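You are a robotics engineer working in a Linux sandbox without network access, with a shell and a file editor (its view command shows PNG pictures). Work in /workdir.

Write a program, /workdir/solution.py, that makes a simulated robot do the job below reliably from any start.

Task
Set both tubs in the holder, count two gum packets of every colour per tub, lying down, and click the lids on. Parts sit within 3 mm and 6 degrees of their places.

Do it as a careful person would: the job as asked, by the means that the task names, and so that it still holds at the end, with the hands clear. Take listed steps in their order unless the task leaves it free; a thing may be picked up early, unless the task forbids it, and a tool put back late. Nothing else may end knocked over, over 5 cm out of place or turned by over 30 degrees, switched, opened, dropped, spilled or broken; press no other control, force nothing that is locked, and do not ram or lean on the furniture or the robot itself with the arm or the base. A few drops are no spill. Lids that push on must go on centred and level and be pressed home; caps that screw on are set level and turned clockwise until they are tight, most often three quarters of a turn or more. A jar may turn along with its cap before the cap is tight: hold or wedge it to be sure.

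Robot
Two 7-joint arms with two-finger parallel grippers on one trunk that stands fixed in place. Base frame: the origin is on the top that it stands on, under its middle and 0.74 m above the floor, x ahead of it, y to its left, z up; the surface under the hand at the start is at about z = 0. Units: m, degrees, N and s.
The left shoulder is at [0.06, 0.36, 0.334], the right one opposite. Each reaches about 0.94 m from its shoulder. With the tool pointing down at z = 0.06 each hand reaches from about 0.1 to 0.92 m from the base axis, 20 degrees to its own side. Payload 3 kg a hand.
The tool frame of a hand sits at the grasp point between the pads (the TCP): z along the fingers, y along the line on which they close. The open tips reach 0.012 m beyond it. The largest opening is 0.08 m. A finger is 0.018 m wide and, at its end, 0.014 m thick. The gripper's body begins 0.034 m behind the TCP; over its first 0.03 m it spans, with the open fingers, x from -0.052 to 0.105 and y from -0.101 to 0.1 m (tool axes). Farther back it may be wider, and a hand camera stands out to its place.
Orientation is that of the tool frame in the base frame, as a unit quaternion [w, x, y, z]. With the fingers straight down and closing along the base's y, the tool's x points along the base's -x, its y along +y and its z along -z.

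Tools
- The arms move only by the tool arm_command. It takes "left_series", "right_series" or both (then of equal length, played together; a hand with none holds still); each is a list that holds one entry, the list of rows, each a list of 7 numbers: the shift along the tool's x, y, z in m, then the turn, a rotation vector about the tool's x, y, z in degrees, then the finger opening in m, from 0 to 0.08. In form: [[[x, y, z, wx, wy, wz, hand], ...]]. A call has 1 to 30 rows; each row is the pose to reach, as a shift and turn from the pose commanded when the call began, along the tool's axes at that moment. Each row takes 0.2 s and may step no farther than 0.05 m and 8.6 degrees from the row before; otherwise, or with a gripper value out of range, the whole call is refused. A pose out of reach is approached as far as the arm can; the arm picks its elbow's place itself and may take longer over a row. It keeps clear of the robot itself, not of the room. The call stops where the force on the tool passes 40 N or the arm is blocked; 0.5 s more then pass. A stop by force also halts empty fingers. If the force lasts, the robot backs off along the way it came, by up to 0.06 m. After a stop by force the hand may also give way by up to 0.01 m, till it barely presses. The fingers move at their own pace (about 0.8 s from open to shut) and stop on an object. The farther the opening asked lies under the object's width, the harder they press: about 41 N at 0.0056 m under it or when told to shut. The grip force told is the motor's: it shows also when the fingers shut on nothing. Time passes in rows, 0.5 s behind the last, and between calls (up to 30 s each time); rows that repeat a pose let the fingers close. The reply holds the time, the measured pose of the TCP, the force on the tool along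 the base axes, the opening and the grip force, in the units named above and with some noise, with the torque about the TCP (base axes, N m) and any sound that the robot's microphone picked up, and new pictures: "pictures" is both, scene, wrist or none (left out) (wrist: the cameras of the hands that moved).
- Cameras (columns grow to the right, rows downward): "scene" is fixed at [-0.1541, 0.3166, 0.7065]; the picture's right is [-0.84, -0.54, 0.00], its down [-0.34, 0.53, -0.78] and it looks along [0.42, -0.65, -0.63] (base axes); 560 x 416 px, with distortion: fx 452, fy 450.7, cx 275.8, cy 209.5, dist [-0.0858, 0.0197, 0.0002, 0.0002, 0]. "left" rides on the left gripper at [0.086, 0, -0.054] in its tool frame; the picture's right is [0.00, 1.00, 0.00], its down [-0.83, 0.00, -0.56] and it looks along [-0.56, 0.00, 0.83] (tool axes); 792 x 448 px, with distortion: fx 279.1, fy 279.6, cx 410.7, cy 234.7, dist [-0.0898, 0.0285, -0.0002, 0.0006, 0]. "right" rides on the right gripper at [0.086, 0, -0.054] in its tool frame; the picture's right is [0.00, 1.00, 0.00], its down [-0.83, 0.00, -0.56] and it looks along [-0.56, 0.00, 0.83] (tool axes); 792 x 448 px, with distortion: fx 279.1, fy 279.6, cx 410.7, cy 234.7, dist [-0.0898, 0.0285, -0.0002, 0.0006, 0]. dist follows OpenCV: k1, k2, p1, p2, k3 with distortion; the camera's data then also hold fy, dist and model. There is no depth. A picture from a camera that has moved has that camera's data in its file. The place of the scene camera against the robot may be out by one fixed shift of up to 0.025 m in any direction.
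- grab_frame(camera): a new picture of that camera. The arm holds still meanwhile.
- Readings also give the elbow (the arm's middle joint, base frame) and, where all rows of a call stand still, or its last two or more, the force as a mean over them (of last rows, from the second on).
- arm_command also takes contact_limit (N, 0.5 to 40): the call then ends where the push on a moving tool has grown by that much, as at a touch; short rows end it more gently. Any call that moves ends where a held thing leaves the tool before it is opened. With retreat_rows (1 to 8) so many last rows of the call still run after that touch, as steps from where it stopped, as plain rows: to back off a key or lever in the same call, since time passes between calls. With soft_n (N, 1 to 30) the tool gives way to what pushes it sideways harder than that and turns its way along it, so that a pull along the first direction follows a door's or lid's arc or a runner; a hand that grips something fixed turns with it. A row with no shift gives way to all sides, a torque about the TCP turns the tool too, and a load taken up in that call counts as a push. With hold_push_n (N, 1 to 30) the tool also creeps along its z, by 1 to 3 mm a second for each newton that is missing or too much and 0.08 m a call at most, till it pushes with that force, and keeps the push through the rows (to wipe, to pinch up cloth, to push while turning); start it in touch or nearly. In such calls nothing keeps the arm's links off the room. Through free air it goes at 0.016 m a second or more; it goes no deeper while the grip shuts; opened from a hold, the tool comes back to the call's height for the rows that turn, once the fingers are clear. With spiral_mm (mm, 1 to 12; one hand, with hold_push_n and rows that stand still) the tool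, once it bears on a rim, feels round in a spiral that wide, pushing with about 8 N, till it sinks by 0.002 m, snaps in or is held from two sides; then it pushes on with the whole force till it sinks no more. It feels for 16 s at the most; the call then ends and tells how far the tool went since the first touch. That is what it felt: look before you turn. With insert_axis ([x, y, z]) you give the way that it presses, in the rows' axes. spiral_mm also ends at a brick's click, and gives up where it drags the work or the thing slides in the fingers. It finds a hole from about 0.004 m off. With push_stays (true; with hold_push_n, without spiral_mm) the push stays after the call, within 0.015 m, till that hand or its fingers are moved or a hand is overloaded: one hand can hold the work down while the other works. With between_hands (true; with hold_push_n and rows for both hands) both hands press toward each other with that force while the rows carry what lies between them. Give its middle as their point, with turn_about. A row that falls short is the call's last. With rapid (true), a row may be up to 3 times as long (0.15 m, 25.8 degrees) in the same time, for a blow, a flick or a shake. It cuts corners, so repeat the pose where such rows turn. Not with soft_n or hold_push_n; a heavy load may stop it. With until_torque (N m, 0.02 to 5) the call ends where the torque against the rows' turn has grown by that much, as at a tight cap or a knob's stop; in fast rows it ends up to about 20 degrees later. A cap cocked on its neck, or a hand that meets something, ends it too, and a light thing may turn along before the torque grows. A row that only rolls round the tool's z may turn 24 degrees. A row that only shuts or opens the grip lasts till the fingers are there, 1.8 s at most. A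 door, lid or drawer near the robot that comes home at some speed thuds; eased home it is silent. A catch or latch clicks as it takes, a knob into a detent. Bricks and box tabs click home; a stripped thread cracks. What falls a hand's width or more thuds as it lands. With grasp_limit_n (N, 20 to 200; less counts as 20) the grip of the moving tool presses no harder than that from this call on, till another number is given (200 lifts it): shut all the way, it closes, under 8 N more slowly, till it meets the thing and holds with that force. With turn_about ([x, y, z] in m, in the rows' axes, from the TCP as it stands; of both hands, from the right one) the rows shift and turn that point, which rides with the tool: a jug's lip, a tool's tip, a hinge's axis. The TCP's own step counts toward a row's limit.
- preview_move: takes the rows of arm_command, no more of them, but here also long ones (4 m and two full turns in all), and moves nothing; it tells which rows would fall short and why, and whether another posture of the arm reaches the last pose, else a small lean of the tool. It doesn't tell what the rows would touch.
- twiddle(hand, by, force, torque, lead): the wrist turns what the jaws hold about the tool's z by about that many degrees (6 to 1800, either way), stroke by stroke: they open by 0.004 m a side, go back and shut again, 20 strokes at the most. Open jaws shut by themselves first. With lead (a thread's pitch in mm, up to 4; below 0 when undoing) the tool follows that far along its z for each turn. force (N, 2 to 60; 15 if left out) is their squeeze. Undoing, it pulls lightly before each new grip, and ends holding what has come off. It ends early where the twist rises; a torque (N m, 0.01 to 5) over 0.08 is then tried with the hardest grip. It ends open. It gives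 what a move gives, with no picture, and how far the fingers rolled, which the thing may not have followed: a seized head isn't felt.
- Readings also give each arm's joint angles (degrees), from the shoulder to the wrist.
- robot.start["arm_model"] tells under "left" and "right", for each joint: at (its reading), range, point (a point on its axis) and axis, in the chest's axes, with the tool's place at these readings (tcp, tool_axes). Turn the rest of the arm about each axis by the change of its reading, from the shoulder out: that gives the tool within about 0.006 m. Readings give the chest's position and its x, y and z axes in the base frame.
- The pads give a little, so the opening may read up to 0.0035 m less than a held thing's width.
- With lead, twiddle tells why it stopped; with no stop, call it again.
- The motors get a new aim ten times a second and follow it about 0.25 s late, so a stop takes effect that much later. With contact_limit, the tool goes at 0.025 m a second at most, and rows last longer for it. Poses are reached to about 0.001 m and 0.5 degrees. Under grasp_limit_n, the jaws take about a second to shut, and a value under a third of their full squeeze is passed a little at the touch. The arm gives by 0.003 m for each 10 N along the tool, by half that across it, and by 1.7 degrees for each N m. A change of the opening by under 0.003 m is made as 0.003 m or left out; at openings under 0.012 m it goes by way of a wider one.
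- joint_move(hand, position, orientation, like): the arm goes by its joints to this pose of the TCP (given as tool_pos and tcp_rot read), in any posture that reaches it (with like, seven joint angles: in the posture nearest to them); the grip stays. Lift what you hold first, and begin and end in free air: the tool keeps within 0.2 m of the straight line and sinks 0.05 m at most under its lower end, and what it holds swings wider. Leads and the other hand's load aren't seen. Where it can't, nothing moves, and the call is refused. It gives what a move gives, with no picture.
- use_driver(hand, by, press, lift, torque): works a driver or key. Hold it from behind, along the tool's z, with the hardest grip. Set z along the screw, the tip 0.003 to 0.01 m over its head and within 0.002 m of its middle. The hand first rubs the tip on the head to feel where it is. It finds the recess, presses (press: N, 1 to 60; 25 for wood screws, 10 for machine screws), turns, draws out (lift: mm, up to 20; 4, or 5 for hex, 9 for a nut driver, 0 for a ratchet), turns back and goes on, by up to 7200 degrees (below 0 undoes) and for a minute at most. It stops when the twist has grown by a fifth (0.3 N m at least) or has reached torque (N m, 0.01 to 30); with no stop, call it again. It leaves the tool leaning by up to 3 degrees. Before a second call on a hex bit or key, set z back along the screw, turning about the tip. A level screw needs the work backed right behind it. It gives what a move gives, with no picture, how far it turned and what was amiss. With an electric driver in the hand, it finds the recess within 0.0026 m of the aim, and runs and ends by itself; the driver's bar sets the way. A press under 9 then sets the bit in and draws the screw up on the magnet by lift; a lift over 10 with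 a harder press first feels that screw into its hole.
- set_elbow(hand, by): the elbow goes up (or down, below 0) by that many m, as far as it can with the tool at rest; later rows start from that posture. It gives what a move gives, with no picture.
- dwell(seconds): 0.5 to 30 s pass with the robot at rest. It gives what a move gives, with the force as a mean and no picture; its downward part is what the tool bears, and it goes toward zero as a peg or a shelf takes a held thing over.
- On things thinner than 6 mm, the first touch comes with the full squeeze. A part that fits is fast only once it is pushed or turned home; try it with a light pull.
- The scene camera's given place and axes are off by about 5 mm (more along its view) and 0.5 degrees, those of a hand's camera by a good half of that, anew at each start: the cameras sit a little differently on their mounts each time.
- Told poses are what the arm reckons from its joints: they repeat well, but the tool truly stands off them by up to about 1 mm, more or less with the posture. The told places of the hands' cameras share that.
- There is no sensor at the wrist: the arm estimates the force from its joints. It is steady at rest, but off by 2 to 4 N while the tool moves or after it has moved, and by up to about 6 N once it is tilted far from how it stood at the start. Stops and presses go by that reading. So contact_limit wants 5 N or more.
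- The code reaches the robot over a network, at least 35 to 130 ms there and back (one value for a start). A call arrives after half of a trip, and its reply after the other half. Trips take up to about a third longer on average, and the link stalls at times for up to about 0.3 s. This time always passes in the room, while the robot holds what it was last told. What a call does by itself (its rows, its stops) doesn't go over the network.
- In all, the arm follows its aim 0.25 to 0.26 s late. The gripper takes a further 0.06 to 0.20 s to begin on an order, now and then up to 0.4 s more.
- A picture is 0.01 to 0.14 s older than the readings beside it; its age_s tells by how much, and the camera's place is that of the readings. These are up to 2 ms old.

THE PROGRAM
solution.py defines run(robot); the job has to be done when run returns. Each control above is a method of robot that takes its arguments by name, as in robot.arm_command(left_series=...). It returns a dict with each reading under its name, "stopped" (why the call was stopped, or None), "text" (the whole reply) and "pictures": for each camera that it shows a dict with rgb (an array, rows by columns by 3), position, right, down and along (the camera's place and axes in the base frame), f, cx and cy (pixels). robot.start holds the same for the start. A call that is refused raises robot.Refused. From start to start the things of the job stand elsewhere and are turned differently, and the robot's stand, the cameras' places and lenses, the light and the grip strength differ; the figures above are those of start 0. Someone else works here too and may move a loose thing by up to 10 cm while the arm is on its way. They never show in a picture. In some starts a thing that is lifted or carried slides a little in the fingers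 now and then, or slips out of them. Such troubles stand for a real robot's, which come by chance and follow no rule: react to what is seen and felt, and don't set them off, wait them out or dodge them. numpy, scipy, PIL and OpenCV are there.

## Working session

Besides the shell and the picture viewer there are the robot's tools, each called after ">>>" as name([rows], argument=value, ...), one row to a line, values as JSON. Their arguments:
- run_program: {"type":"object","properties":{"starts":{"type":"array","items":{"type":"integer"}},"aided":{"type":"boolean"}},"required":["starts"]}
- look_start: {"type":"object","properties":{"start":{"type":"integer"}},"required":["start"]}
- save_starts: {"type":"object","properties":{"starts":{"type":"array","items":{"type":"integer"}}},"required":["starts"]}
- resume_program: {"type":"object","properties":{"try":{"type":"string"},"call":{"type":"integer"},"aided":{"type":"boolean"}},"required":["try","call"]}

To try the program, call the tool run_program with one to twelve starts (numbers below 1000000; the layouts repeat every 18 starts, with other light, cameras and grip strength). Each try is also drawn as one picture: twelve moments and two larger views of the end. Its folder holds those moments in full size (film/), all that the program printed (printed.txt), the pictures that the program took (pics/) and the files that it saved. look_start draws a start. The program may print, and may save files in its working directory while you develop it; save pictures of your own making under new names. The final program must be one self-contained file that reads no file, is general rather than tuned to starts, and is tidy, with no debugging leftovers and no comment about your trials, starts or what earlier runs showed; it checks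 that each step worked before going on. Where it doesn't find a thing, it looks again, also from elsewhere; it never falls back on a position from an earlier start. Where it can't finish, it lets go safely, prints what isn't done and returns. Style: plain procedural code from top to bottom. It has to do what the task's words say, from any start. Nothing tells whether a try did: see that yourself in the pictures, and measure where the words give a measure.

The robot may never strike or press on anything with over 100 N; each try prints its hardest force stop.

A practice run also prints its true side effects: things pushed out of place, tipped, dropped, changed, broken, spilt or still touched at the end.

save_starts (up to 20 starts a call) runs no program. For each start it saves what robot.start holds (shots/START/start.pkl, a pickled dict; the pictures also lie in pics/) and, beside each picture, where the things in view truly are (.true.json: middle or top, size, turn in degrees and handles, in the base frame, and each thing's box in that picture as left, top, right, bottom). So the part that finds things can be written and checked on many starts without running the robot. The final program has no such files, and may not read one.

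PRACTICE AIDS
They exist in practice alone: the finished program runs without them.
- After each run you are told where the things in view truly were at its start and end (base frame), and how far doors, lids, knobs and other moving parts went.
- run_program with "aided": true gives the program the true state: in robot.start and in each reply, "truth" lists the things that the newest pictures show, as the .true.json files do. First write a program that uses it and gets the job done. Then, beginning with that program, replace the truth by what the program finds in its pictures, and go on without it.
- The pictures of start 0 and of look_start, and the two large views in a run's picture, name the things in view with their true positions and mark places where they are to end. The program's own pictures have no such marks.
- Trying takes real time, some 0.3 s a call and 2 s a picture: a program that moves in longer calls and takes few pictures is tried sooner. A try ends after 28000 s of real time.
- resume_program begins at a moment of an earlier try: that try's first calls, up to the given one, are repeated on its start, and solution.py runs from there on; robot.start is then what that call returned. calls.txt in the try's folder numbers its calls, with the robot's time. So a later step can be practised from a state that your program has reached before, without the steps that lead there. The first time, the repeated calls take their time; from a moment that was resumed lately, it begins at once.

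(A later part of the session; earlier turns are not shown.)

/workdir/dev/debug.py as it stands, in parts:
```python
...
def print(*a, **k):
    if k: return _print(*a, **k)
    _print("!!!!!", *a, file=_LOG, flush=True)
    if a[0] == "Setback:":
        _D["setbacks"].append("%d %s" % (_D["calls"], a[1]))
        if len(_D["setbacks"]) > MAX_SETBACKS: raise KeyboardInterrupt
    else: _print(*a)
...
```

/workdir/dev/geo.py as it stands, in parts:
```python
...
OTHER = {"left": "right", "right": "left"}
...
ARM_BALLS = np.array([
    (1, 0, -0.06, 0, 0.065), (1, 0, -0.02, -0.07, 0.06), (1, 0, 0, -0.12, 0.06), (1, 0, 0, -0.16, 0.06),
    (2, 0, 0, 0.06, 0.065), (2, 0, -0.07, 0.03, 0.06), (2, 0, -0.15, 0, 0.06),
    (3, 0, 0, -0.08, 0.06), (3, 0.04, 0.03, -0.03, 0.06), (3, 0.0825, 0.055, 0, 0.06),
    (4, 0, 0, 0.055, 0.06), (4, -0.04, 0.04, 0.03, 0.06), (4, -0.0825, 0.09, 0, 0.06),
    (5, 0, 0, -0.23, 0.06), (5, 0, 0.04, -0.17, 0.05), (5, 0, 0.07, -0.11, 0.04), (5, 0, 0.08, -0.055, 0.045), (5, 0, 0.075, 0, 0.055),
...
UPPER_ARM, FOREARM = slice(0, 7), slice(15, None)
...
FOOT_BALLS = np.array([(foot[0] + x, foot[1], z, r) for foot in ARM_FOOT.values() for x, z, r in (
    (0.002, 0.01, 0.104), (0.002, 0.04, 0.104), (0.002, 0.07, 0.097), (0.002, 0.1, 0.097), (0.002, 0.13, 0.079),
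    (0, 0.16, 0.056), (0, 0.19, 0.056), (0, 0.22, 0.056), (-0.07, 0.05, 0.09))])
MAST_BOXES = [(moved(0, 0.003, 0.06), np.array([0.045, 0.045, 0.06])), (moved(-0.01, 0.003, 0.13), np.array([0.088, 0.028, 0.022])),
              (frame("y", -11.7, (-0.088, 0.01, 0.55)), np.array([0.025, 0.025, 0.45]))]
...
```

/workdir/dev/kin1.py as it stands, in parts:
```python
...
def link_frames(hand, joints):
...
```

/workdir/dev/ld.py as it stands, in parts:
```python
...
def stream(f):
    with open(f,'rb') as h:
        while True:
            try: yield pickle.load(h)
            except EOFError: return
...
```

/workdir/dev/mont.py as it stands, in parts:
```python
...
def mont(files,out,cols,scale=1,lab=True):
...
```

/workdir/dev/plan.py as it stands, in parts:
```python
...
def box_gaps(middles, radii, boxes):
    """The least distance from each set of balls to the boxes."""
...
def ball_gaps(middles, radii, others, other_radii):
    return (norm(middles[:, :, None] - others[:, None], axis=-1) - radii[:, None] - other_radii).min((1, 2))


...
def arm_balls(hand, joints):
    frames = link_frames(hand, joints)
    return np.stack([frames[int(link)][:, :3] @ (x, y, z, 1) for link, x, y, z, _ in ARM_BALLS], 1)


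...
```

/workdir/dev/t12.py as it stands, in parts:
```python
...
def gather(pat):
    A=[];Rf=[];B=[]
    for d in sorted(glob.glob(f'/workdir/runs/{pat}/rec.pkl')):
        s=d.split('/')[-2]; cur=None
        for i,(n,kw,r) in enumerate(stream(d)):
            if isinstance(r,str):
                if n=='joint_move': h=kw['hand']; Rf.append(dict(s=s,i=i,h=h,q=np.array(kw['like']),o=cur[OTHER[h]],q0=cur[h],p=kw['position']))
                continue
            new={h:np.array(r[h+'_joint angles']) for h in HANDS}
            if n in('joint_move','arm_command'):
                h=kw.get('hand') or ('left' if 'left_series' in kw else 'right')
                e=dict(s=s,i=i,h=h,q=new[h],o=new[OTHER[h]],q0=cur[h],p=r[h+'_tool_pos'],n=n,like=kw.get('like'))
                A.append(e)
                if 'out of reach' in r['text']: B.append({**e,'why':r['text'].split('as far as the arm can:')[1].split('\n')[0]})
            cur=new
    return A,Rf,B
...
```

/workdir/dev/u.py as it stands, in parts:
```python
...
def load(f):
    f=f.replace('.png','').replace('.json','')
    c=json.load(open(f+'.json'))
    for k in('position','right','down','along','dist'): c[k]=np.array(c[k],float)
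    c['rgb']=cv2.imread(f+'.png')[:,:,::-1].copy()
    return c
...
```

```bash
cd /workdir; cat dev/t9.py; cat > /tmp/a.py <<'E'
exec(open('/workdir/dev/ld.py').read())
A,Rf,B=pickle.load(open('/tmp/moves.pkl','rb'))
import collections
for b in B: print(b['s'],b['i'],b['h'][0],np.round(b['q']).astype(int).tolist(),np.round(b['p'],3),'o',np.round(b['o'][:1]),b['why'][:150])
c=collections.Counter()
for d in sorted(glob.glob('/workdir/runs/01[24]_*/rec.pkl')):
    for n,kw,r in stream(d):
        if isinstance(r,str): c[r[:300]]+=1
for k,v in c.most_common(12): print(v,k)
E
OMP_NUM_THREADS=1 python3 /tmp/a.py
```

```text
exec(open('/workdir/dev/ld.py').read())
def setup(i):
    things,cl=pickle.load(open(f'v/w{i}.pkl','rb')); THINGS[:]=things
    wall=max(solid(t)[:,0].max() for t in things if t['kind']=='card')
    FIXED[:]=cl+[(moved(wall+0.1,0,0.5),np.array([0.1,2,1]))]
    for h in HANDS: ARMS[h]={'joints':PARKED+20,'opening':0.08,'load':None,'refused':[]}
    H=things_of('holder')[0]; H['pose']=turned_like(H['pose'],frame('z',90))
    for r in things_of('rack'): THINGS.extend({'kind':'green','pose':r['pose']@s} for s in SLOTS)
    return H
def why(hand,joints,boxes):
    middles, radii = arm_balls(hand, joints), ARM_BALLS[:, 4]
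    links, outer = slice(UPPER_ARM.stop, -4), slice(UPPER_ARM.stop, None)
    own = ball_gaps(middles[:, FOREARM], radii[FOREARM], middles[:, UPPER_ARM], radii[UPPER_ARM])
    other = ball_gaps(middles[:, outer], radii[outer], arm_balls(OTHER[hand], PARKED), radii)
    room = np.minimum(box_gaps(middles[:, links], radii[links], boxes), (middles[..., 2] - radii)[:, links].min(1))
    return np.c_[own,other,room]*1000
if __name__=='__main__':
  for i in (0,6,7,8,13,16):
    H=setup(i); boxes=obstacles(H,*things_of('tub'))
    for p in POCKETS:
        print(i,xyy(H['pose']@p))
        for nm,g,d in(('tub',plain_grips('tub')[0],np.eye(4)),('pk',plain_grips('green')[0],frame('z',90,(0,0,.013)))):
            for turn in (0,180):
                tool=H['pose']@p@d@frame('z',turn)@inv(g['hold'])
                s=''
                for T in (tool,moved(z=.11-tool[2,3])@tool,moved(z=.15-tool[2,3])@tool):
                    Q=postures('right',T)
                    if not len(Q): s+=' | none'; continue
                    c=strain(Q)+squeeze(arm_room('right',Q,boxes)); k=np.argmin(c) if np.isfinite(c).any() else np.argmin(strain(Q))
                    s+=' | %.1f %s %s'%(c[k],Q[k].round().astype(int),why('right',Q[k],boxes)[0].round().astype(int))
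                print('  ',nm,turn,'room %.0f'%(1000*tool_room([tool,moved(z=.09)@tool],0.08 if nm=='tub' else .012,boxes).min()),s)
014_start110 186 r [99, 43, -27, 103, 28, 42, 68] [0.246 0.261 0.069] o [-102.]  row 1 (row 1: the arm would meet the robot's body; short by 0.006 m and 0.0 degrees)
014_start111 107 l [37, 74, 64, 72, -55, 72, -94] [ 0.214 -0.35   0.094] o [-103.]  row 3 (row 3: the arm would meet the other arm; short by 0.011 m and 0.0 degrees)
014_start111 108 l [34, 80, 75, 72, -65, 79, -91] [ 0.214 -0.351  0.112] o [-103.]  row 2 (row 2: the arm would meet the other arm; short by 0.016 m and 0.0 degrees)
014_start111 111 l [36, 76, 67, 71, -58, 74, -94] [ 0.217 -0.351  0.093] o [-103.]  row 4 (row 4: the arm would meet the other arm; short by 0.012 m and 0.0 degrees)
014_start111 112 l [33, 86, 83, 71, -74, 85, -90] [ 0.217 -0.351  0.119] o [-103.]  row 2 (row 2: the arm would meet the other arm; short by 0.007 m and 0.0 degrees)
014_start113 282 l [41, 61, 48, 81, -40, 54, -90] [ 0.214 -0.358  0.101] o [-102.]  row 3 (row 3: the arm would meet the other arm; short by 0.01 m and 0.0 degrees)
014_start114 512 l [46, 79, 64, 47, -64, 79, 87] [ 0.322 -0.387  0.11 ] o [-102.]  row 4 (row 4: the arm would meet the other arm; short by 0.015 m and 0.0 degrees)
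014_start114 534 l [46, 81, 66, 46, -66, 80, -92] [ 0.321 -0.387  0.107] o [-102.]  row 4 (row 4: the arm would meet the other arm; short by 0.018 m and 0.0 degrees)
014_start114 611 l [61, 23, 17, 129, -7, 24, 60] [ 0.16  -0.19   0.102] o [-103.]  row 2 (row 2: the arm would meet the robot's body; short by 0.009 m and 0.0 degrees)
014_start114 615 l [50, 27, 27, 128, 2, 24, 50] [ 0.157 -0.193  0.089] o [-103.]  row 3 (row 3: the arm would meet the robot's body; short by 0.021 m and 0.0 degrees)
014_start114 619 l [50, 27, 27, 128, 3, 24, -130] [ 0.157 -0.196  0.092] o [-103.]  row 3 (row 3: the arm would meet the robot's body; short by 0.024 m and 0.0 degrees)
014_start115 565 r [-130, -10, 164, 160, -163, -3, -6] [ 0.245 -0.218  0.053] o [-102.]  row 5 (row 5: joint 3, 5 at its end (1 is at the shoulder); short by 0.007 m and 1.0 degrees)
014_start118 119 r [66, -8, -72, 167, 135, -11, -138] [ 0.27  -0.438  0.093] o [-102.]  row 3 (row 3: the arm would meet the robot's body; short by 0.024 m and 1.0 degrees)
014_start118 124 r [57, -8, -65, 165, 143, -12, 32] [ 0.27  -0.439  0.1  ] o [-102.]  row 2 (row 2: the arm would meet the robot's body; short by 0.008 m and 0.0 degrees)
014_start118 128 r [100, 0, -99, 172, 116, -1, 70] [ 0.272 -0.439  0.073] o [-102.]  row 3 (row 3: the arm would meet the robot's body; short by 0.005 m and 0.0 degrees)
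014_start118 134 r [147, -10, -165, 161, 164, -1, -177] [ 0.269 -0.439  0.048] o [-102.]  row 6 (row 6: joint 3, 5 at its end (1 is at the shoulder); short by 0.007 m and 1.0 degrees)
014_start118 135 r [83, -5, -101, 162, 165, -10, -179] [ 0.269 -0.44   0.089] o [-102.]  row 3 (row 3: the arm would meet the robot's body; short by 0.016 m and 0.0 degrees)
014_start118 348 l [60, 47, 19, 94, -4, 34, -110] [ 0.207 -0.337  0.075] o [-101.]  row 3 (row 3: the arm would meet the robot's body; short by 0.007 m and 0.0 degrees)
014_start118 353 l [54, 51, 28, 88, -17, 44, -102] [ 0.208 -0.338  0.077] o [-101.]  row 3 (row 3: the arm would meet the robot's body; short by 0.009 m and 0.0 degrees)
014_start118 354 l [53, 48, 29, 89, -16, 46, -102] [ 0.209 -0.338  0.111] o [-101.]  row 3 (row 3: the arm would meet the other arm; short by 0.02 m and 0.0 degrees)
014_start118 357 l [57, 48, 22, 93, -8, 34, -108] [ 0.209 -0.338  0.073] o [-101.]  row 4 (row 4: the arm would meet the robot's body; short by 0.006 m and 0.0 degrees)
014_start118 361 l [57, 50, 24, 88, -13, 42, -104] [ 0.208 -0.338  0.073] o [-101.]  row 4 (row 4: the arm would meet the robot's body; short by 0.007 m and 0.0 degrees)
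664 it found no way there; nothing moved
```

```bash
cd /workdir; cat > /tmp/a.py <<'E'
exec(open('/workdir/dev/ld.py').read())
from scipy.spatial import cKDTree
A,Rf,B=pickle.load(open('/tmp/moves.pkl','rb'))
I=lambda q:' '.join('%4d'%x for x in np.round(q))
for h in ('left',):
    Q=np.array([a['q'] for a in A if a['h']==h and a['o'][0]<-95]); M=arm_balls(h,Q)
    trees=[cKDTree(M[:,k]) for k in range(M.shape[1])]
    last=None
    for r in Rf:
        if r['h']!=h: continue
        key=(r['s'],tuple(np.round(r['p'],3)))
        if key==last: continue
        last=key
        m=arm_balls(h,r['q'])[0]; d=np.array([t.query(p)[0] for t,p in zip(trees,m)]); k=d.argmax()
        nxt=[a for a in A if a['s']==r['s'] and a['i']>r['i']][:1]
        ok=nxt and norm(np.array(nxt[0]['p'])-r['p'])<0.003
        print(r['s'][-3:],'%4d'%r['i'],'from',I(r['q0']),'| to',I(r['q']),'|',np.round(r['p'],2),'| far ball',k,'%.0f'%(d[k]*1000),'|',I(nxt[0]['q']) if ok else '')
E
OMP_NUM_THREADS=1 python3 /tmp/a.py | cut -c1-170 | awk 'NR%2==1' | head -50
```

```text
t11   84 from   44   14   14  136   -6   30 -117 | to   65   37   10   95   -8   49   70 | [ 0.26 -0.29  0.14] | far ball 15 3 | 
t11  216 from   29   23   12   82  -10   77  -95 | to   64   61   17   53  -16   68 -108 | [ 0.29 -0.39  0.14] | far ball 15 40 | 
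t19   99 from   23   15    7  109   -6   57  -64 | to   62   44   12   82  -11   55  -66 | [ 0.28 -0.33  0.14] | far ball 14 20 | 
t19  101 from   23   15    7  109   -6   57  -64 | to   73   44   -1   83    1   54  108 | [ 0.28 -0.33  0.14] | far ball 13 29 | 
rt2   91 from   61   31   11   96   -7   54   75 | to   66   61    9   52   -3   64   36 | [ 0.32 -0.4   0.14] | far ball 15 24 | 
t22  104 from   44    2    7  153   -1   25 -128 | to   61   52   11   68  -10   61   60 | [ 0.34 -0.35  0.14] | far ball 10 6 | 
rt5   96 from   53    7   12  138   -6   37  -20 | to   62   50   17   73  -16   59 -108 | [ 0.26 -0.36  0.14] | far ball 15 41 | 
rt5   98 from   53    7   12  138   -6   37  -20 | to   65   56    7   61   -6   64 -118 | [ 0.34 -0.36  0.14] | far ball 12 13 | 
108   31 from   76    2   10  138    0   40  -93 | to   57    3   34  138   -2   40   93 | [ 0.05 -0.13  0.2 ] | far ball 17 31 |   10   16   81  137  -23   44  108
108   75 from   26    4   13  138   -5   39  -47 | to   73   11   16  138   -6   32  -44 | [ 0.06 -0.14  0.14] | far ball 12 54 |   32   19   56  137  -28   36  -28
108  325 from  -52  -22   73   82   -5   76   32 | to  -82  -49  101   44   28   90  -48 | [ 0.43 -0.27  0.57] | far ball 12 43 |  -89  -40  129   44    3   88  -40
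108  330 from  -54  -20   97   53    3   80  -61 | to  -18    2   67   63   -1   71  -80 | [ 0.47 -0.09  0.81] | far ball 14 31 |  -32   12   94   63  -18   72  -73
108  485 from   42   81   72   48  -63   83   86 | to   34   46   45   93  -30   61   63 | [ 0.27 -0.27  0.15] | far ball 17 14 |   47   39   28   94  -15   57   55
109  132 from   21   15    9  108   -6   58  -64 | to   63   45   12   82  -10   55  -66 | [ 0.29 -0.33  0.14] | far ball 13 21 |   50   48   29   82  -26   57  -58
109  572 from   27   20   12   88  -10   74  -62 | to   59   54   19   66  -17   62  -64 | [ 0.31 -0.36  0.14] | far ball 15 13 |   36   75   69   62  -66   79  -49
110  268 from   17   17    7   93   -6   72   19 | to   66   62    9   51   -3   64   36 | [ 0.32 -0.4   0.14] | far ball 15 25 | 
110  299 from   36    3   15  152   -2   25 -127 | to   67   59    9   56  -15   59   44 | [ 0.31 -0.4   0.14] | far ball 15 43 | 
110  312 from   36   -1   16  152    1   30 -129 | to   59   61   21   56  -10   59   38 | [ 0.31 -0.4   0.14] | far ball 13 17 |   50   66   39   55  -30   62   45
111  116 from   41   18    5   90    4   76 -114 | to   71   50    5   70   10   67 -123 | [ 0.22 -0.35  0.14] | far ball 14 46 |   41   76   65   57  -36   85 -106
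111  144 from   58   53   16   66   14   73 -117 | to   58   50   21   75   -8   61 -104 | [ 0.25 -0.35  0.14] | far ball 15 23 |   38   64   56   73  -42   69  -88
113   83 from   52    7   13  139   -3   34  -24 | to   67   50   11   72  -10   59 -111 | [ 0.27 -0.36  0.14] | far ball 15 45 | 
113  108 from   51    7   12  141   -3   32 -114 | to   70   46    5   80   -1   49 -116 | [ 0.26 -0.36  0.14] | far ball 13 38 |   37   63   56   77  -52   62  -92
113  271 from   51   47   25   83  -22   55   73 | to   71   46    3   79    9   53 -118 | [ 0.25 -0.36  0.14] | far ball 13 37 |   38   60   51   78  -39   59  -95
114   42 from   31   16    5   90   -3   75 -163 | to   66   46    6   69   -5   65 -198 | [ 0.32 -0.35  0.2 ] | far ball 12 18 |   51   49   28   69  -23   67 -190
114  441 from   58   11   17  137   -6   32 -125 | to   69   60    4   56   -4   65   72 | [ 0.32 -0.38  0.13] | far ball 15 30 | 
114  524 from   33    5   -3  135    0   40  -15 | to   42   79   69   52  -68   81   90 | [ 0.32 -0.38  0.13] | far ball 12 3 |   43   77   65   52  -64   79  -90
115  284 from   52   18   12  126   -7   36   93 | to   69   59    4   57   -4   64   72 | [ 0.32 -0.38  0.12] | far ball 15 29 | 
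115  412 from   54   56   25   60  -22   74    4 | to   42   77   66   53  -65   79  -90 | [ 0.32 -0.38  0.12] | far ball 13 3 |   43   75   61   53  -60   77   89
116  288 from   71   37   -2   87    5   60   -4 | to   57   54   21   60  -19   74   34 | [ 0.33 -0.34  0.17] | far ball 17 9 |   45   62   46   58  -41   80   41
116  300 from   43   70   56   56  -53   76   89 | to   49   49   33   72  -27   69   30 | [ 0.31 -0.33  0.19] | far ball 17 7 |   38   57   53   71  -45   76   37
116  494 from   43   70   57   56  -55   76  -91 | to   48   49   34   72  -27   69  -60 | [ 0.3  -0.33  0.19] | far ball 17 8 |   37   59   56   71  -47   77  -52
116  640 from   34   65   68   72  -59   82  -47 | to   59   35    6   98   -5   48  -22 | [ 0.35 -0.25  0.14] | far ball 15 1 |   44   38   23   97  -19   49  -14
116  667 from   -5    5   55   72   13   62  -48 | to  -69  -26  102   48   37   76  -80 | [ 0.34 -0.24  0.8 ] | far ball 26 82 | 
117   56 from   54   10   10  127   -3   43   66 | to   66   53    7   57   -6   70  -18 | [ 0.33 -0.37  0.2 ] | far ball 13 22 |   54   56   30   56  -26   73  -11
118   53 from   54   10   10  127   -3   43   66 | to   69   45    8   71   -7   65 -102 | [ 0.26 -0.37  0.2 ] | far ball 25 55 | 
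118  140 from   17   16    6  106   -6   59   39 | to   64   48   12   76  -10   57   72 | [ 0.28 -0.35  0.14] | far ball 14 34 |   40   60   50   74  -47   67   88
118  350 from   58   39   21   95   -3   41 -110 | to   62   42   14   88    1   49 -114 | [ 0.24 -0.33  0.14] | far ball 16 17 |   49   45   30   88  -14   49 -106
119  280 from   45   70   52   54  -49   68   77 | to   44   35   26   96  -20   53  -34 | [ 0.34 -0.26  0.17] | far ball 16 22 |   29   42   45   95  -35   58  -26
119  296 from   44   -1    8  152    0   29 -128 | to   61   58   24   62  -22   65 -102 | [ 0.25 -0.39  0.14] | far ball 15 56 | 
119  414 from   30   15   -1  107    0   58 -100 | to   74   45    0   80    0   55 -114 | [ 0.26 -0.34  0.14] | far ball 13 41 |   38   62   56   77  -51   68  -91
```

```bash
cd /workdir; cat > /tmp/a.py <<'E'
exec(open('/workdir/dev/ld.py').read())
A,Rf,B=pickle.load(open('/tmp/moves.pkl','rb'))
I=lambda q:' '.join('%4d'%x for x in np.round(q))
def feats(h,q,o):
    m=arm_balls(h,q)[0]; r=ARM_BALLS[:,4]; mo=arm_balls(OTHER[h],o)[0]
    D=norm(m[:,None]-mo[None],axis=-1)-r[:,None]-r; i,j=np.unravel_index(D.argmin(),D.shape)
    F=norm(m[7:,None]-FOOT_BALLS[None,:,:3],axis=-1)-r[7:,None]-FOOT_BALLS[:,3]; a,b=np.unravel_index(F.argmin(),F.shape)
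    mast=[box_gaps(m[k][None,None],r[k],MAST_BOXES[2:])[0] for k in range(len(m))]
    ax=np.hypot(m[:,0],m[:,1])-r
    fr=link_frames(h,q); el=fr[4][0,:3,3]; wr=fr[6][0,:3,3]
    seg=np.linspace(el,wr,30); 
    return 'oth %3.0f (%d,%d) foot %3.0f (%d,%d) axis %3.0f (%d z%.2f)'%(D.min()*1e3,i,j,F.min()*1e3,a+7,b,ax.min()*1e3,ax.argmin(),m[ax.argmin(),2]), np.round(el,2), np.round(wr,2)
for b in B:
    if 'at its end' in b['why']: continue
    print(b['s'][-3:],b['h'][0],I(b['q']),'body ' if 'body' in b['why'] else 'other',*feats(b['h'],b['q'],b['o']))
E
OMP_NUM_THREADS=1 python3 /tmp/a.py; grep -n "preview" dev/*.py | head; ls runs | head -30 | tr '\n' ' '
```

```text
110 r   99   43  -27  103   28   42   68 body  oth  31 (17,1) foot  14 (26,3) axis  18 (9 z0.50) [ 0.06 -0.09  0.52] [0.2  0.19 0.28]
111 l   37   74   64   72  -55   72  -94 other oth  23 (20,4) foot  58 (25,12) axis 200 (10 z0.43) [0.26 0.11 0.39] [ 0.26 -0.27  0.3 ]
111 l   34   80   75   72  -65   79  -91 other oth  19 (21,4) foot  67 (25,12) axis 222 (10 z0.42) [0.28 0.12 0.37] [ 0.27 -0.27  0.32]
111 l   36   76   67   71  -58   74  -94 other oth  25 (20,4) foot  59 (25,12) axis 205 (10 z0.43) [0.27 0.11 0.38] [ 0.27 -0.27  0.3 ]
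111 l   33   86   83   71  -74   85  -90 other oth  19 (21,4) foot  71 (25,12) axis 236 (10 z0.40) [0.28 0.12 0.35] [ 0.27 -0.27  0.32]
113 l   41   61   48   81  -40   54  -90 other oth  22 (20,4) foot  62 (24,12) axis 171 (10 z0.48) [0.25 0.11 0.44] [ 0.25 -0.25  0.3 ]
114 l   46   79   64   47  -64   79   87 other oth  89 (19,4) foot  70 (26,12) axis 157 (10 z0.40) [0.23 0.08 0.36] [ 0.32 -0.3   0.32]
114 l   46   81   66   46  -66   80  -92 other oth  90 (19,4) foot 152 (24,12) axis 158 (10 z0.40) [0.23 0.08 0.35] [ 0.32 -0.3   0.31]
114 l   61   23   17  129   -7   24   60 body  oth  49 (23,2) foot  42 (23,12) axis  99 (13 z0.50) [0.13 0.18 0.59] [ 0.16 -0.08  0.3 ]
114 l   50   27   27  128    2   24   50 body  oth  56 (23,3) foot  43 (23,12) axis 127 (13 z0.48) [0.17 0.17 0.58] [ 0.17 -0.08  0.29]
114 l   50   27   27  128    3   24 -130 body  oth  55 (25,3) foot  44 (25,12) axis 125 (13 z0.49) [0.16 0.18 0.58] [ 0.17 -0.09  0.29]
118 r   66   -8  -72  167  135  -11 -138 body  oth 538 (9,7) foot  22 (26,12) axis 271 (4 z0.33) [ 0.12 -0.41  0.65] [ 0.31 -0.38  0.31]
118 r   57   -8  -65  165  143  -12   32 body  oth 537 (4,7) foot  93 (23,12) axis 262 (4 z0.33) [ 0.12 -0.41  0.65] [ 0.32 -0.4   0.32]
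118 r  100    0  -99  172  116   -1   70 body  oth 483 (9,7) foot  86 (23,12) axis 272 (9 z0.65) [ 0.14 -0.36  0.65] [ 0.28 -0.36  0.28]
118 r   83   -5 -101  162  165  -10 -179 body  oth 543 (9,7) foot  21 (26,12) axis 288 (4 z0.33) [ 0.14 -0.41  0.65] [ 0.33 -0.44  0.31]
118 l   60   47   19   94   -4   34 -110 body  oth  34 (20,4) foot  46 (25,12) axis  93 (10 z0.51) [0.18 0.1  0.49] [ 0.22 -0.22  0.26]
118 l   54   51   28   88  -17   44 -102 body  oth  23 (20,4) foot  47 (25,12) axis 116 (10 z0.50) [0.2  0.1  0.48] [ 0.23 -0.23  0.27]
118 l   53   48   29   89  -16   46 -102 other oth  19 (21,4) foot  64 (24,12) axis 119 (10 z0.51) [0.2  0.11 0.49] [ 0.23 -0.23  0.31]
118 l   57   48   22   93   -8   34 -108 body  oth  36 (20,4) foot  48 (25,12) axis 103 (10 z0.50) [0.19 0.1  0.49] [ 0.22 -0.22  0.26]
118 l   57   50   24   88  -13   42 -104 body  oth  24 (20,4) foot  46 (25,12) axis 105 (10 z0.50) [0.19 0.1  0.48] [ 0.23 -0.23  0.27]
dev/mkq.py:25:        try: r=robot.preview_move(**{h+'_series':[[[*D[:3,3],*Rotation.from_matrix(D[:3,:3]).as_rotvec(degrees=True),0.028]]]})['text']
002_start5 003_start5 004_start0 004_start1 004_start2 004_start3 004_start4 004_start5 004_start6 004_start7 004_start8 005_start10 005_start11 005_start12 005_start13 005_start14 005_start15 005_start16 005_start17 005_start9 006_start5 007_start5 008_start23 008_start41 008_start5 008_start59 008_start77 008_start95 009_start23 009_start41 
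```

```bash
cd /workdir; python3 -c "import matplotlib; print(matplotlib.__version__)"; python3 -c "import sklearn"; python3 -c "import mujoco"; cat > /tmp/a.py <<'E'
exec(open('/workdir/dev/ld.py').read())
A,Rf,B=pickle.load(open('/tmp/moves.pkl','rb'))
ims=[]
for h in ('left','right'):
    s=1 if h=='left' else -1
    for link,(ia,ib) in ((4,(0,1)),(4,(2,1)),(6,(0,1))):
        im=np.full((440,440,3),255,np.uint8)
        def px(p):
            p=p*(1,s,1)
            return int(220-(p[ib]-0.1)*440), int(400-(p[ia]-(0 if ia==0 else 0.1))*550-(40 if ia==0 else 0))
        for g in np.arange(-0.4,0.9,0.1):
            p=np.zeros(3); p[ib]=g*s; x=px(p)[0]; cv2.line(im,(x,0),(x,440),(220,220,220)); cv2.putText(im,'%.1f'%g,(x,435),0,0.3,(0,0,0))
            p=np.zeros(3); p[ia]=g; y=px(p)[1]; cv2.line(im,(0,y),(440,y),(220,220,220)); cv2.putText(im,'%.1f'%g,(0,y),0,0.3,(0,0,0))
        for L,col,r in (([a for a in A if a['n']=='arm_command'],(200,200,0),1),(Rf,(0,0,255),2),([a for a in A if a['n']=='joint_move'],(0,130,0),1),(B,(255,0,0),3)):
            Q=np.array([a['q'] for a in L if a['h']==h]); P=link_frames(h,Q)[link][:,:3,3]
            for p in P: cv2.circle(im,px(p),r,col,-1)
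        cv2.putText(im,f'{h} link{link} {"xyz"[ia]} vs y',(30,15),0,0.5,(0,0,0)); ims.append(im)
mont(ims,'v/a.png',3)
E
OMP_NUM_THREADS=1 python3 /tmp/a.py
```

```text
Traceback (most recent call last):
  File "<string>", line 1, in <module>
    import matplotlib; print(matplotlib.__version__)
    ^^^^^^^^^^^^^^^^^
ModuleNotFoundError: No module named 'matplotlib'
Traceback (most recent call last):
  File "<string>", line 1, in <module>
    import sklearn
ModuleNotFoundError: No module named 'sklearn'
```

View /workdir/v/a.png

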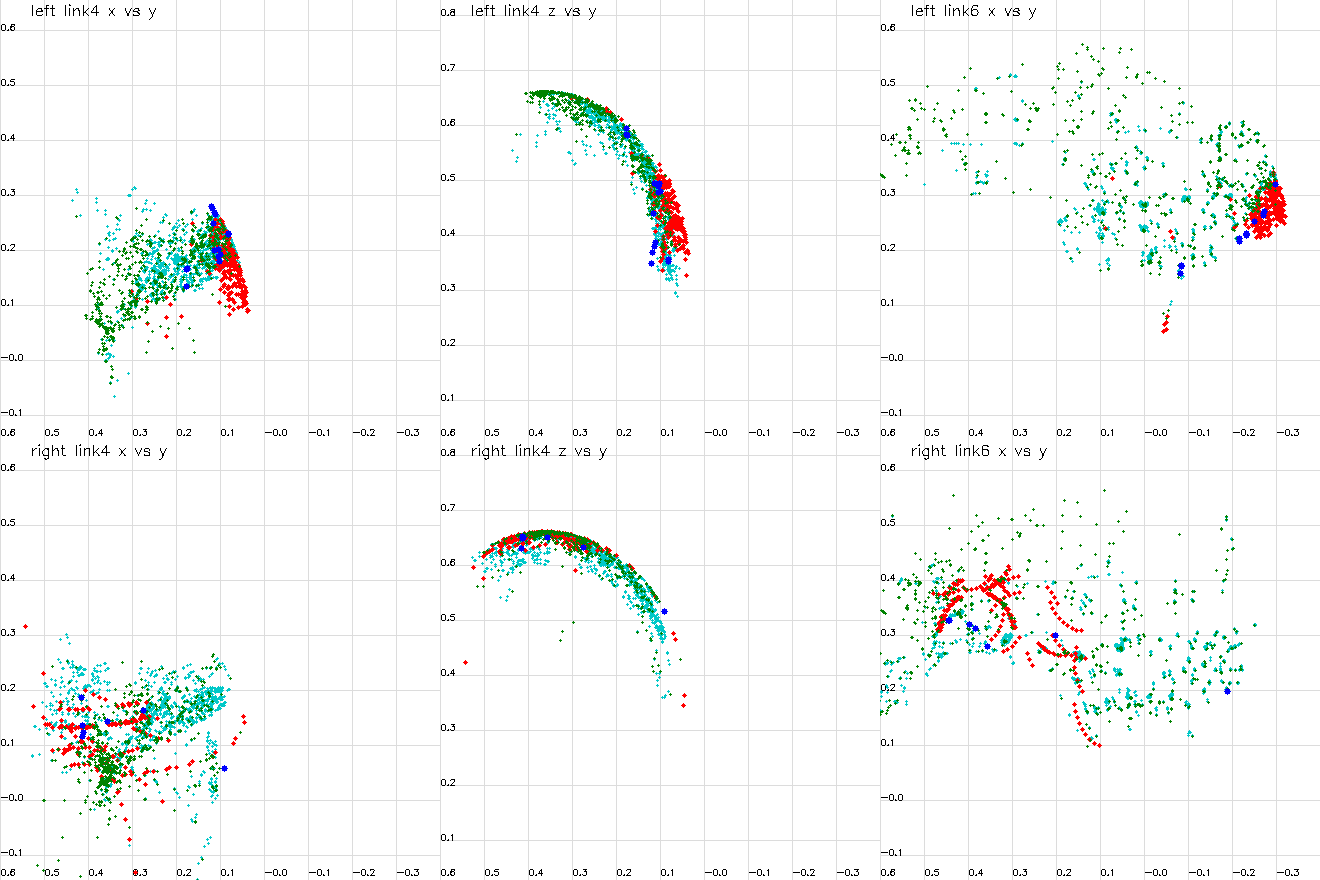

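```bash
cd /workdir; cat > /tmp/a.py <<'E'
exec(open('/workdir/dev/ld.py').read())
A,Rf,B=pickle.load(open('/tmp/moves.pkl','rb'))
h='left'
AJ=[a for a in A if a['h']==h and a['n']=='joint_move' and a['o'][0]<-95 and a['p'][1]<-0.2 and a['p'][2]<0.3]
R=[a for a in Rf if a['h']==h and a['p'][1]<-0.2 and a['p'][2]<0.3]
print(len(AJ),len(R))
def feats(L,key='q'):
    Q=np.array([a[key] for a in L]); O=np.array([a['o'] for a in L]); F={}
    fr=link_frames(h,Q); fo=link_frames('right',O)
    pts=lambda fr:{'sh':fr[2][:,:3,3],'l3':fr[3][:,:3,3],'el':fr[4][:,:3,3],'wr':fr[6][:,:3,3],'l7':fr[7][:,:3,3],'tcp':fr[8][:,:3,3]}
    P,Po=pts(fr),pts(fo)
    m=arm_balls(h,Q); mo=arm_balls('right',O)
    for k in range(m.shape[1]): P['b%d'%k]=m[:,k]
    for k in range(12): Po['b%d'%k]=mo[:,k]
    for a in P:
        for c in range(3): F[a+'xyz'[c]]=P[a][:,c]
        for b in Po: F[a+'-'+b]=norm(P[a]-Po[b],axis=1)
    for j in range(7): F['q%d'%(j+1)]=Q[:,j]
    F['dq']=abs(Q-np.array([a['q0'] for a in L])).max(1)
    return F
FA,FR=feats(AJ,'like'),feats(R); out=[]
for k in FA:
    a,r=FA[k],FR[k]
    for s in (1,-1):
        ts=np.sort(s*np.r_[a,r]); e=[( (s*a<t).mean()+(s*r>=t).mean(),t) for t in ts]; out.append((*min(e),s,k))
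for o in sorted(out)[:12]: print('%.3f %.3f %d %s'%o)
print()
import collections
print(collections.Counter((a['s']) for a in R)); print(collections.Counter((a['s']) for a in AJ))
for d in sorted(glob.glob('/workdir/runs/014_*/rec.pkl')):
    r=next(stream(d))[2]; print(d.split('/')[-2],np.round(r['pictures']['scene']['position'],2),end=' ; ')
E
OMP_NUM_THREADS=1 python3 /tmp/a.py
```

```text
320 364
0.085 0.766 1 b15-tcp
0.093 0.639 1 b18-tcp
0.093 0.639 1 wr-tcp
0.097 0.323 1 b15-b4
0.097 0.795 1 b14-tcp
0.106 0.346 1 b14-b4
0.125 0.776 1 b15-l7
0.129 0.376 1 b14-sh
0.131 0.325 1 b14-b5
0.132 0.403 1 b14-b1
0.136 0.732 1 b16-tcp
0.141 0.309 1 b16-b4

Counter({'014_start108': 77, '014_start116': 39, '014_start114': 37, '014_start110': 34, '014_start119': 33, '014_start115': 31, '014_start111': 19, '014_start118': 19, '014_start113': 17, '014_start117': 16, '014_start109': 15, '012_start11': 7, '012_start2': 5, '012_start19': 4, '012_start5': 4, '014_start112': 4, '012_start22': 3})
Counter({'014_start116': 106, '014_start108': 56, '014_start114': 41, '014_start115': 41, '014_start118': 21, '014_start113': 12, '014_start109': 9, '014_start112': 9, '014_start119': 9, '014_start110': 7, '014_start111': 5, '014_start117': 4})
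014_start108 [0.09 0.01 1.03] ; 014_start109 [0.02 0.67 0.74] ; 014_start110 [0.   0.71 0.75] ; 014_start111 [0.05 0.07 1.21] ; 014_start112 [0.01 0.17 1.1 ] ; 014_start113 [-0.02 -0.03  1.06] ; 014_start114 [-0.09 -0.03  0.87] ; 014_start115 [0.03 0.28 0.73] ; 014_start116 [ 0.1  -1.19  0.7 ] ; 014_start117 [ 0.05 -0.8   0.76] ; 014_start118 [-0.07  0.28  0.95] ; 014_start119 [-0.31 -1.06  0.6 ] ; 
```

```bash
cd /workdir; cat dev/lay.py; cat > /tmp/a.py <<'E'
exec(open('/workdir/dev/ld.py').read())
for i in range(18):
    things,cl=pickle.load(open(f'v/w{i}.pkl','rb'))
    print(i,' '.join('%s(%.2f %.2f %.0f)'%(t['kind'][0],*t['pose'][:2,3],np.degrees(np.arctan2(t['pose'][1,0],t['pose'][0,0]))%180) for k in ('holder','tub','lid','rack','card') for t in things if t['kind']==k))
E
OMP_NUM_THREADS=1 python3 /tmp/a.py; cat dev/exp_base.py | head -50
```

```text
import json,numpy as np
for i in range(18):
    t=json.load(open(f'shots/{i}/pics/000_scene.true.json'))['things']
    P=np.array([x['centre'][:2] for x in t if 'packet' in x['name']])
    T=np.array([x['centre'][:2] for x in t if 'packet' not in x['name']])
    dl=np.hypot(*(P-[.06,.36]).T); dr=np.hypot(*(P-[.06,-.36]).T)
    bad=[(tuple(p.tolist()),round(a,2),round(b,2)) for p,a,b in zip(P,dl.tolist(),dr.tolist()) if not(.25<a<.72 or .25<b<.72)]
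    print(i,P.min(0),P.max(0),bad)
0 h(0.32 -0.33 90) t(0.42 -0.44 5) t(0.07 -0.13 42) l(0.48 -0.67 58) l(0.57 -0.04 39) r(0.23 -0.60 113) r(0.35 -0.05 89) c(0.60 -0.32 0) c(0.61 0.51 180)
1 h(0.32 -0.03 90) t(0.43 0.14 15) t(0.50 -0.06 100) l(0.41 -0.08 74) l(0.41 0.38 55) r(0.33 -0.33 126) r(0.26 0.26 92) c(0.61 0.81 0) c(0.61 -0.03 180)
2 h(0.32 -0.03 90) t(0.52 0.27 171) t(0.43 -0.06 152) l(0.54 -0.31 156) l(0.53 0.39 131) r(0.32 -0.32 54) r(0.29 0.28 79) c(0.58 0.00 0) c(0.61 0.81 0)
3 h(0.32 0.07 90) t(0.20 -0.35 169) t(0.06 0.15 68) l(0.41 0.11 65) l(0.63 0.32 51) r(0.44 -0.14 92) r(0.35 0.33 88) c(0.61 0.91 0) c(0.60 0.03 0)
4 h(0.32 -0.03 90) t(0.59 0.26 28) t(0.41 0.02 74) l(0.55 -0.41 98) l(0.58 0.38 141) r(0.31 -0.27 77) r(0.25 0.22 61) c(0.57 -0.05 6) c(0.61 0.81 0)
5 h(0.27 -0.03 90) t(0.47 -0.27 92) t(0.36 0.02 174) l(0.40 -0.41 27) l(0.14 0.05 94) r(0.23 -0.29 80) r(0.29 0.23 91) c(0.52 0.04 177) c(0.56 0.81 0)
6 h(0.32 -0.33 90) t(0.44 -0.21 47) t(0.42 -0.37 175) l(0.42 0.07 56) l(0.56 -0.67 14) r(0.23 -0.60 127) r(0.21 -0.16 65) c(0.61 -0.25 179) c(0.61 0.51 0)
7 h(0.32 -0.43 90) t(0.41 -0.42 100) t(0.45 -0.67 169) l(0.45 -0.13 112) l(0.51 -0.76 170) r(0.27 -0.18 114) r(0.23 -0.65 64) c(0.61 -0.43 180) c(0.60 0.41 180)
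8 h(0.32 -0.43 90) t(0.41 -0.67 102) t(0.45 -0.51 61) l(0.62 -0.71 171) l(0.39 -0.08 41) r(0.20 -0.19 111) r(0.20 -0.66 126) c(0.58 -0.45 1) c(0.61 0.41 0)
9 h(0.32 -0.13 90) t(0.47 -0.13 138) t(0.18 -0.54 164) l(0.46 0.01 101) l(0.47 -0.31 9) r(0.27 0.17 81) r(0.33 -0.39 90) c(0.61 -0.13 180) c(0.61 0.71 0)
10 h(0.32 -0.13 90) t(0.48 0.26 39) t(0.43 -0.25 8) l(0.46 -0.09 157) l(0.44 -0.55 40) r(0.24 -0.37 84) r(0.29 0.10 115) c(0.59 -0.18 179) c(0.61 0.71 0)
11 h(0.32 -0.03 90) t(0.40 0.19 34) t(0.19 -0.03 38) l(0.44 -0.05 146) l(0.49 0.38 19) r(0.30 -0.32 83) r(0.22 0.21 82) c(0.61 -0.05 1) c(0.60 0.81 0)
12 h(0.32 -0.08 90) t(0.47 -0.16 71) t(0.45 -0.02 103) l(0.43 -0.40 141) l(0.43 0.27 142) r(0.23 0.14 117) r(0.23 -0.36 89) c(0.61 -0.08 180) c(0.61 0.76 180)
13 h(0.32 -0.23 90) t(0.40 -0.19 92) t(0.16 -0.19 87) l(0.38 -0.63 90) l(0.53 -0.02 4) r(0.27 0.06 127) r(0.22 -0.49 70) c(0.53 -0.28 176) c(0.61 0.61 0)
14 h(0.27 -0.08 90) t(0.42 0.09 28) t(0.37 -0.11 26) l(0.47 -0.42 5) l(0.11 0.07 82) r(0.29 -0.39 90) r(0.28 0.18 90) c(0.55 -0.12 178) c(0.56 0.76 0)
15 h(0.27 -0.08 90) t(0.36 -0.13 8) t(0.13 -0.12 1) l(0.49 -0.32 52) l(0.33 0.16 12) r(0.26 -0.36 59) r(0.18 0.19 103) c(0.55 -0.02 177) c(0.56 0.76 0)
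16 h(0.22 -0.08 90) t(0.35 -0.13 48) t(0.34 0.05 30) l(0.45 -0.45 169) l(0.29 0.21 168) r(0.25 -0.30 98) r(0.15 0.18 87) c(0.50 -0.05 3) c(0.51 0.76 0)
17 h(0.32 -0.03 90) t(0.42 0.09 87) t(0.22 0.06 39) l(0.42 -0.45 131) l(0.55 0.35 178) r(0.32 -0.28 98) r(0.30 0.27 79) c(0.57 -0.04 177) c(0.61 0.81 0)
import pickle,time
S={'aim':{}}
LOG=open('log.txt','w')
def log(*a): print(*a,file=LOG,flush=True)
def down(x,y,z,yaw,pitch=0,roll=0):
    return frame('z',yaw,(x,y,z))@frame('y',180)@frame('y',pitch)@frame('x',roll)
def pose(h):
    r=S['r']; q=r[h+'_tcp_rot']; T=moved(*r[h+'_tool_pos']); T[:3,:3]=Rotation.from_quat([*q[1:],q[0]]).as_matrix(); return T
def note(h,r,what):
    S['r']=r; T=pose(h); A=S['aim'][h]
    extra={k[:30]:str(v)[:60] for k,v in r.items() if k not in KEYS and not k.startswith(('left_','right_','right j','left j','stop'))}
    if what!='glide' or extra or r['stopped']: log(what,h,r['t'],r[h+'_tool_pos'],'F',r[h+'_ft_force'],'op',r[h+'_opening'],r[h+'_gripper_force'],(r['stopped'] or '')[:70],extra)
    if 0: log(what,h,'t',r['t'],'p',r[h+'_tool_pos'],'err',np.round((T-A)[:3,3]*1000,1),np.round(Rotation.from_matrix(T[:3,:3]@A[:3,:3].T).as_rotvec(degrees=True),2),'F',r[h+'_ft_force'],'op',r[h+'_opening'],r[h+'_gripper_force'],'q',r[h+'_joint angles'],r['stopped'],{k:v for k,v in r.items() if k not in KEYS and not k.startswith(('left_','right_','right j','left j'))})
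    if r['stopped'] or any('out of reach' in k for k in r): S['aim'][h]=T
KEYS=('text','t','pictures','truth','stopped','chest position','chest axes')
def glide(robot,h,T,op,step=0.04,rest=0,what='glide',**kw):
    A=S['aim'][h]; D=np.linalg.inv(A)@T; d=D[:3,3]; w=Rotation.from_matrix(D[:3,:3]).as_rotvec(degrees=True)
    n=int(max(np.linalg.norm(d)/step,np.linalg.norm(w)/8))+1
    rows=[[*(d*min(k,n)/n),*(w*min(k,n)/n),op] for k in range(1,n+1+rest)]
    r=robot.arm_command(**{h+'_series':[rows]},**kw); S['aim'][h]=T; note(h,r,what); return r
def jmove(robot,h,T,like=None):
    q0=np.array(S['r'][h+'_joint angles'])
    if like is None:
        Q=postures(h,T); like=Q[np.argmin(((Q-q0)**2).sum(1)*0.2+Q[:,2]**2+Q[:,4]**2*.3)]
    q=Rotation.from_matrix(T[:3,:3]).as_quat(); t=time.time()
    r=robot.joint_move(hand=h,position=T[:3,3].tolist(),orientation=[q[3],*q[:3]],like=np.array(like).tolist())
    if 0: log('  like',np.round(like,1),'real',round(time.time()-t,1))
    S['aim'][h]=T; note(h,r,'glide'); return r
SHOTS=[]
def shot(robot,h,tag):
    r=robot.grab_frame(camera=h); SHOTS.append((tag,h,r['pictures'][h],r.get('truth'),S['r'][h+'_opening']))
    pickle.dump(SHOTS,open('shots.pkl','wb')); return r
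def begin(robot):
    S['r']=robot.start
    for h in('left','right'): S['aim'][h]=pose(h)

def path(robot,h,pts,what='glide',**kw):
    A=S['aim'][h]; rows=[]; last=A
    for T,op,step in pts:
        n=int(np.linalg.norm((T-last)[:3,3])/step)+1
        for k in range(1,n+1):
            M=T.copy(); M[:3,3]=last[:3,3]+(T-last)[:3,3]*k/n; D=np.linalg.inv(A)@M
            rows.append([*D[:3,3],*Rotation.from_matrix(D[:3,:3]).as_rotvec(degrees=True),op])
        last=T
    r=robot.arm_command(**{h+'_series':[rows]},**kw); S['aim'][h]=last; note(h,r,what); return r
```

```bash
cd /workdir; cat > /tmp/a.py <<'E'
exec(open('/workdir/dev/ld.py').read())
A,Rf,B=pickle.load(open('/tmp/moves.pkl','rb'))
I=lambda q:' '.join('%4d'%x for x in np.round(q))
h='right'; last=None
def own(q):
    m=arm_balls(h,q); r=ARM_BALLS[:,4]
    return ball_gaps(m[:, FOREARM], r[FOREARM], m[:, UPPER_ARM], r[UPPER_ARM])[0]*1000
for r in Rf:
    if r['h']!=h: continue
    key=(r['s'],tuple(np.round(r['p'],3)))
    if key==last: continue
    last=key
    nxt=[a for a in A if a['s']==r['s'] and a['i']>r['i']][:1]
    ok=nxt and norm(np.array(nxt[0]['p'])-r['p'])<0.003
    print(r['s'][-3:],I(r['q0']),'|',I(r['q']),'|',np.round(r['p'],2),'own %.0f'%own(r['q']),'|',I(nxt[0]['q']) if ok else '')
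print('accepted, tight')
S=[a for a in A if a['h']==h and a['n']=='joint_move' and (a['q'][3]>168 or abs(a['q'][4])>45)]
for a in S[::max(len(S)//22,1)]: print(a['s'][-3:],I(a['like']),'|',I(a['q']-a['like']),'|',np.round(a['p'],2),'own %.0f'%own(a['q']))
E
OMP_NUM_THREADS=1 python3 /tmp/a.py | cut -c1-140 | awk 'NR%2==1 || NR>60' | head -64
```

```text
t26   27  -11  -50  160   53    3   -7 |   84  -17  -73  162  129  -23 -122 | [ 0.32 -0.38  0.13] own 53 | 
108   41    2  -49  147   -9   55  -25 |  102   54 -110  146   48   76  -42 | [ 0.44 -0.38  0.25] own 162 | 
114  -93  -10   78  142   30   22   30 |  -48   16   76  150  146  -30   57 | [ 0.32 -0.28  0.13] own 105 | 
114   -5  -21  -18  168   83    6   54 |  -45  -14   27  151  -21    2   -7 | [ 0.56 -0.5   0.32] own 155 |  -15  -12   -7  148  -52    7   
115   21   -8  -47  156   61    7   14 |   84  -18  -73  162  128  -24   58 | [ 0.32 -0.38  0.13] own 54 | 
115   -6  -14  -23  164   78   -1  -94 |   84  -18  -73  162  128  -24 -122 | [ 0.32 -0.38  0.12] own 54 | 
115  113  -21  -56  168  127  -28  -98 |   43  -18  -27  170   61    2 -149 | [ 0.43 -0.3   0.18] own 98 | 
115  111  -24  -54  167  129  -30 -100 |   77  -19  -33  161   28    9  -18 | [ 0.38 -0.04  0.24] own 140 | 
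115  111  -24  -54  167  129  -30 -100 |   69  -21  -31  151   16   22  -10 | [ 0.43 -0.04  0.31] own 194 | 
117   40  -11  -58  157  161  -22    1 |   30  -11  -22  162   88    5   12 | [ 0.45 -0.36  0.17] own 140 |   82  -27  -73  156  100  -16  -
117   82  -27  -73  156  100  -16  -10 |   40  -11  -38  150   50   12   -7 | [ 0.56 -0.36  0.26] own 195 | 
t26  -29  -19   -3  169   24   43   39 |    0    0    0    0    0    0    0 | [ 0.32 -0.48  0.15] own 126
108  107   53 -104  157   56   67  -45 |    0   -1    0    0   -1   -1    0 | [ 0.39 -0.38  0.17] own 129
109   85  -22  -31  174  -25   27   78 |    3   -1   -4    0   -3    1    2 | [ 0.2  -0.1   0.14] own 66
114  -52  -15    5  170   22   26   76 |    0    0    0    0    0    0    0 | [ 0.28 -0.6   0.14] own 117
114   53  -21  -75  157  127  -27  -89 |   -1    2    1    0    3    1   -3 | [ 0.3  -0.53  0.14] own 78
114  118   50 -102  171   64   58  -46 |    0    0    0    0    0    0    0 | [ 0.32 -0.38  0.13] own 55
114  -35  -31   27  168   20   42  108 |   -1    0    1    0    1    0    0 | [ 0.37 -0.43  0.2 ] own 105
115   23   -8  -49  156   61    6   14 |   -2    0    2    0    0    1    0 | [ 0.45 -0.59  0.19] own 156
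115  -50  -17  -10  170  -13   35 -202 |    3    0   -3    0   -2    0    1 | [ 0.21 -0.62  0.14] own 105
115  -32  -19   56  164 -138  -25  -39 |    1    0   -1    0    0    0    0 | [ 0.25 -0.22  0.14] own 38
116  118   53 -101  170   65   60  -46 |    0    0    0    0    0    0    0 | [ 0.32 -0.38  0.12] own 56
117   -8  -15  -11  170   -6   25  -14 |    0    0    1    0    0    0    0 | [ 0.37 -0.45  0.14] own 114
118   62  -20  -71  159  136  -26   36 |    0    0   -1    0    0    0    0 | [ 0.31 -0.45  0.14] own 64
```

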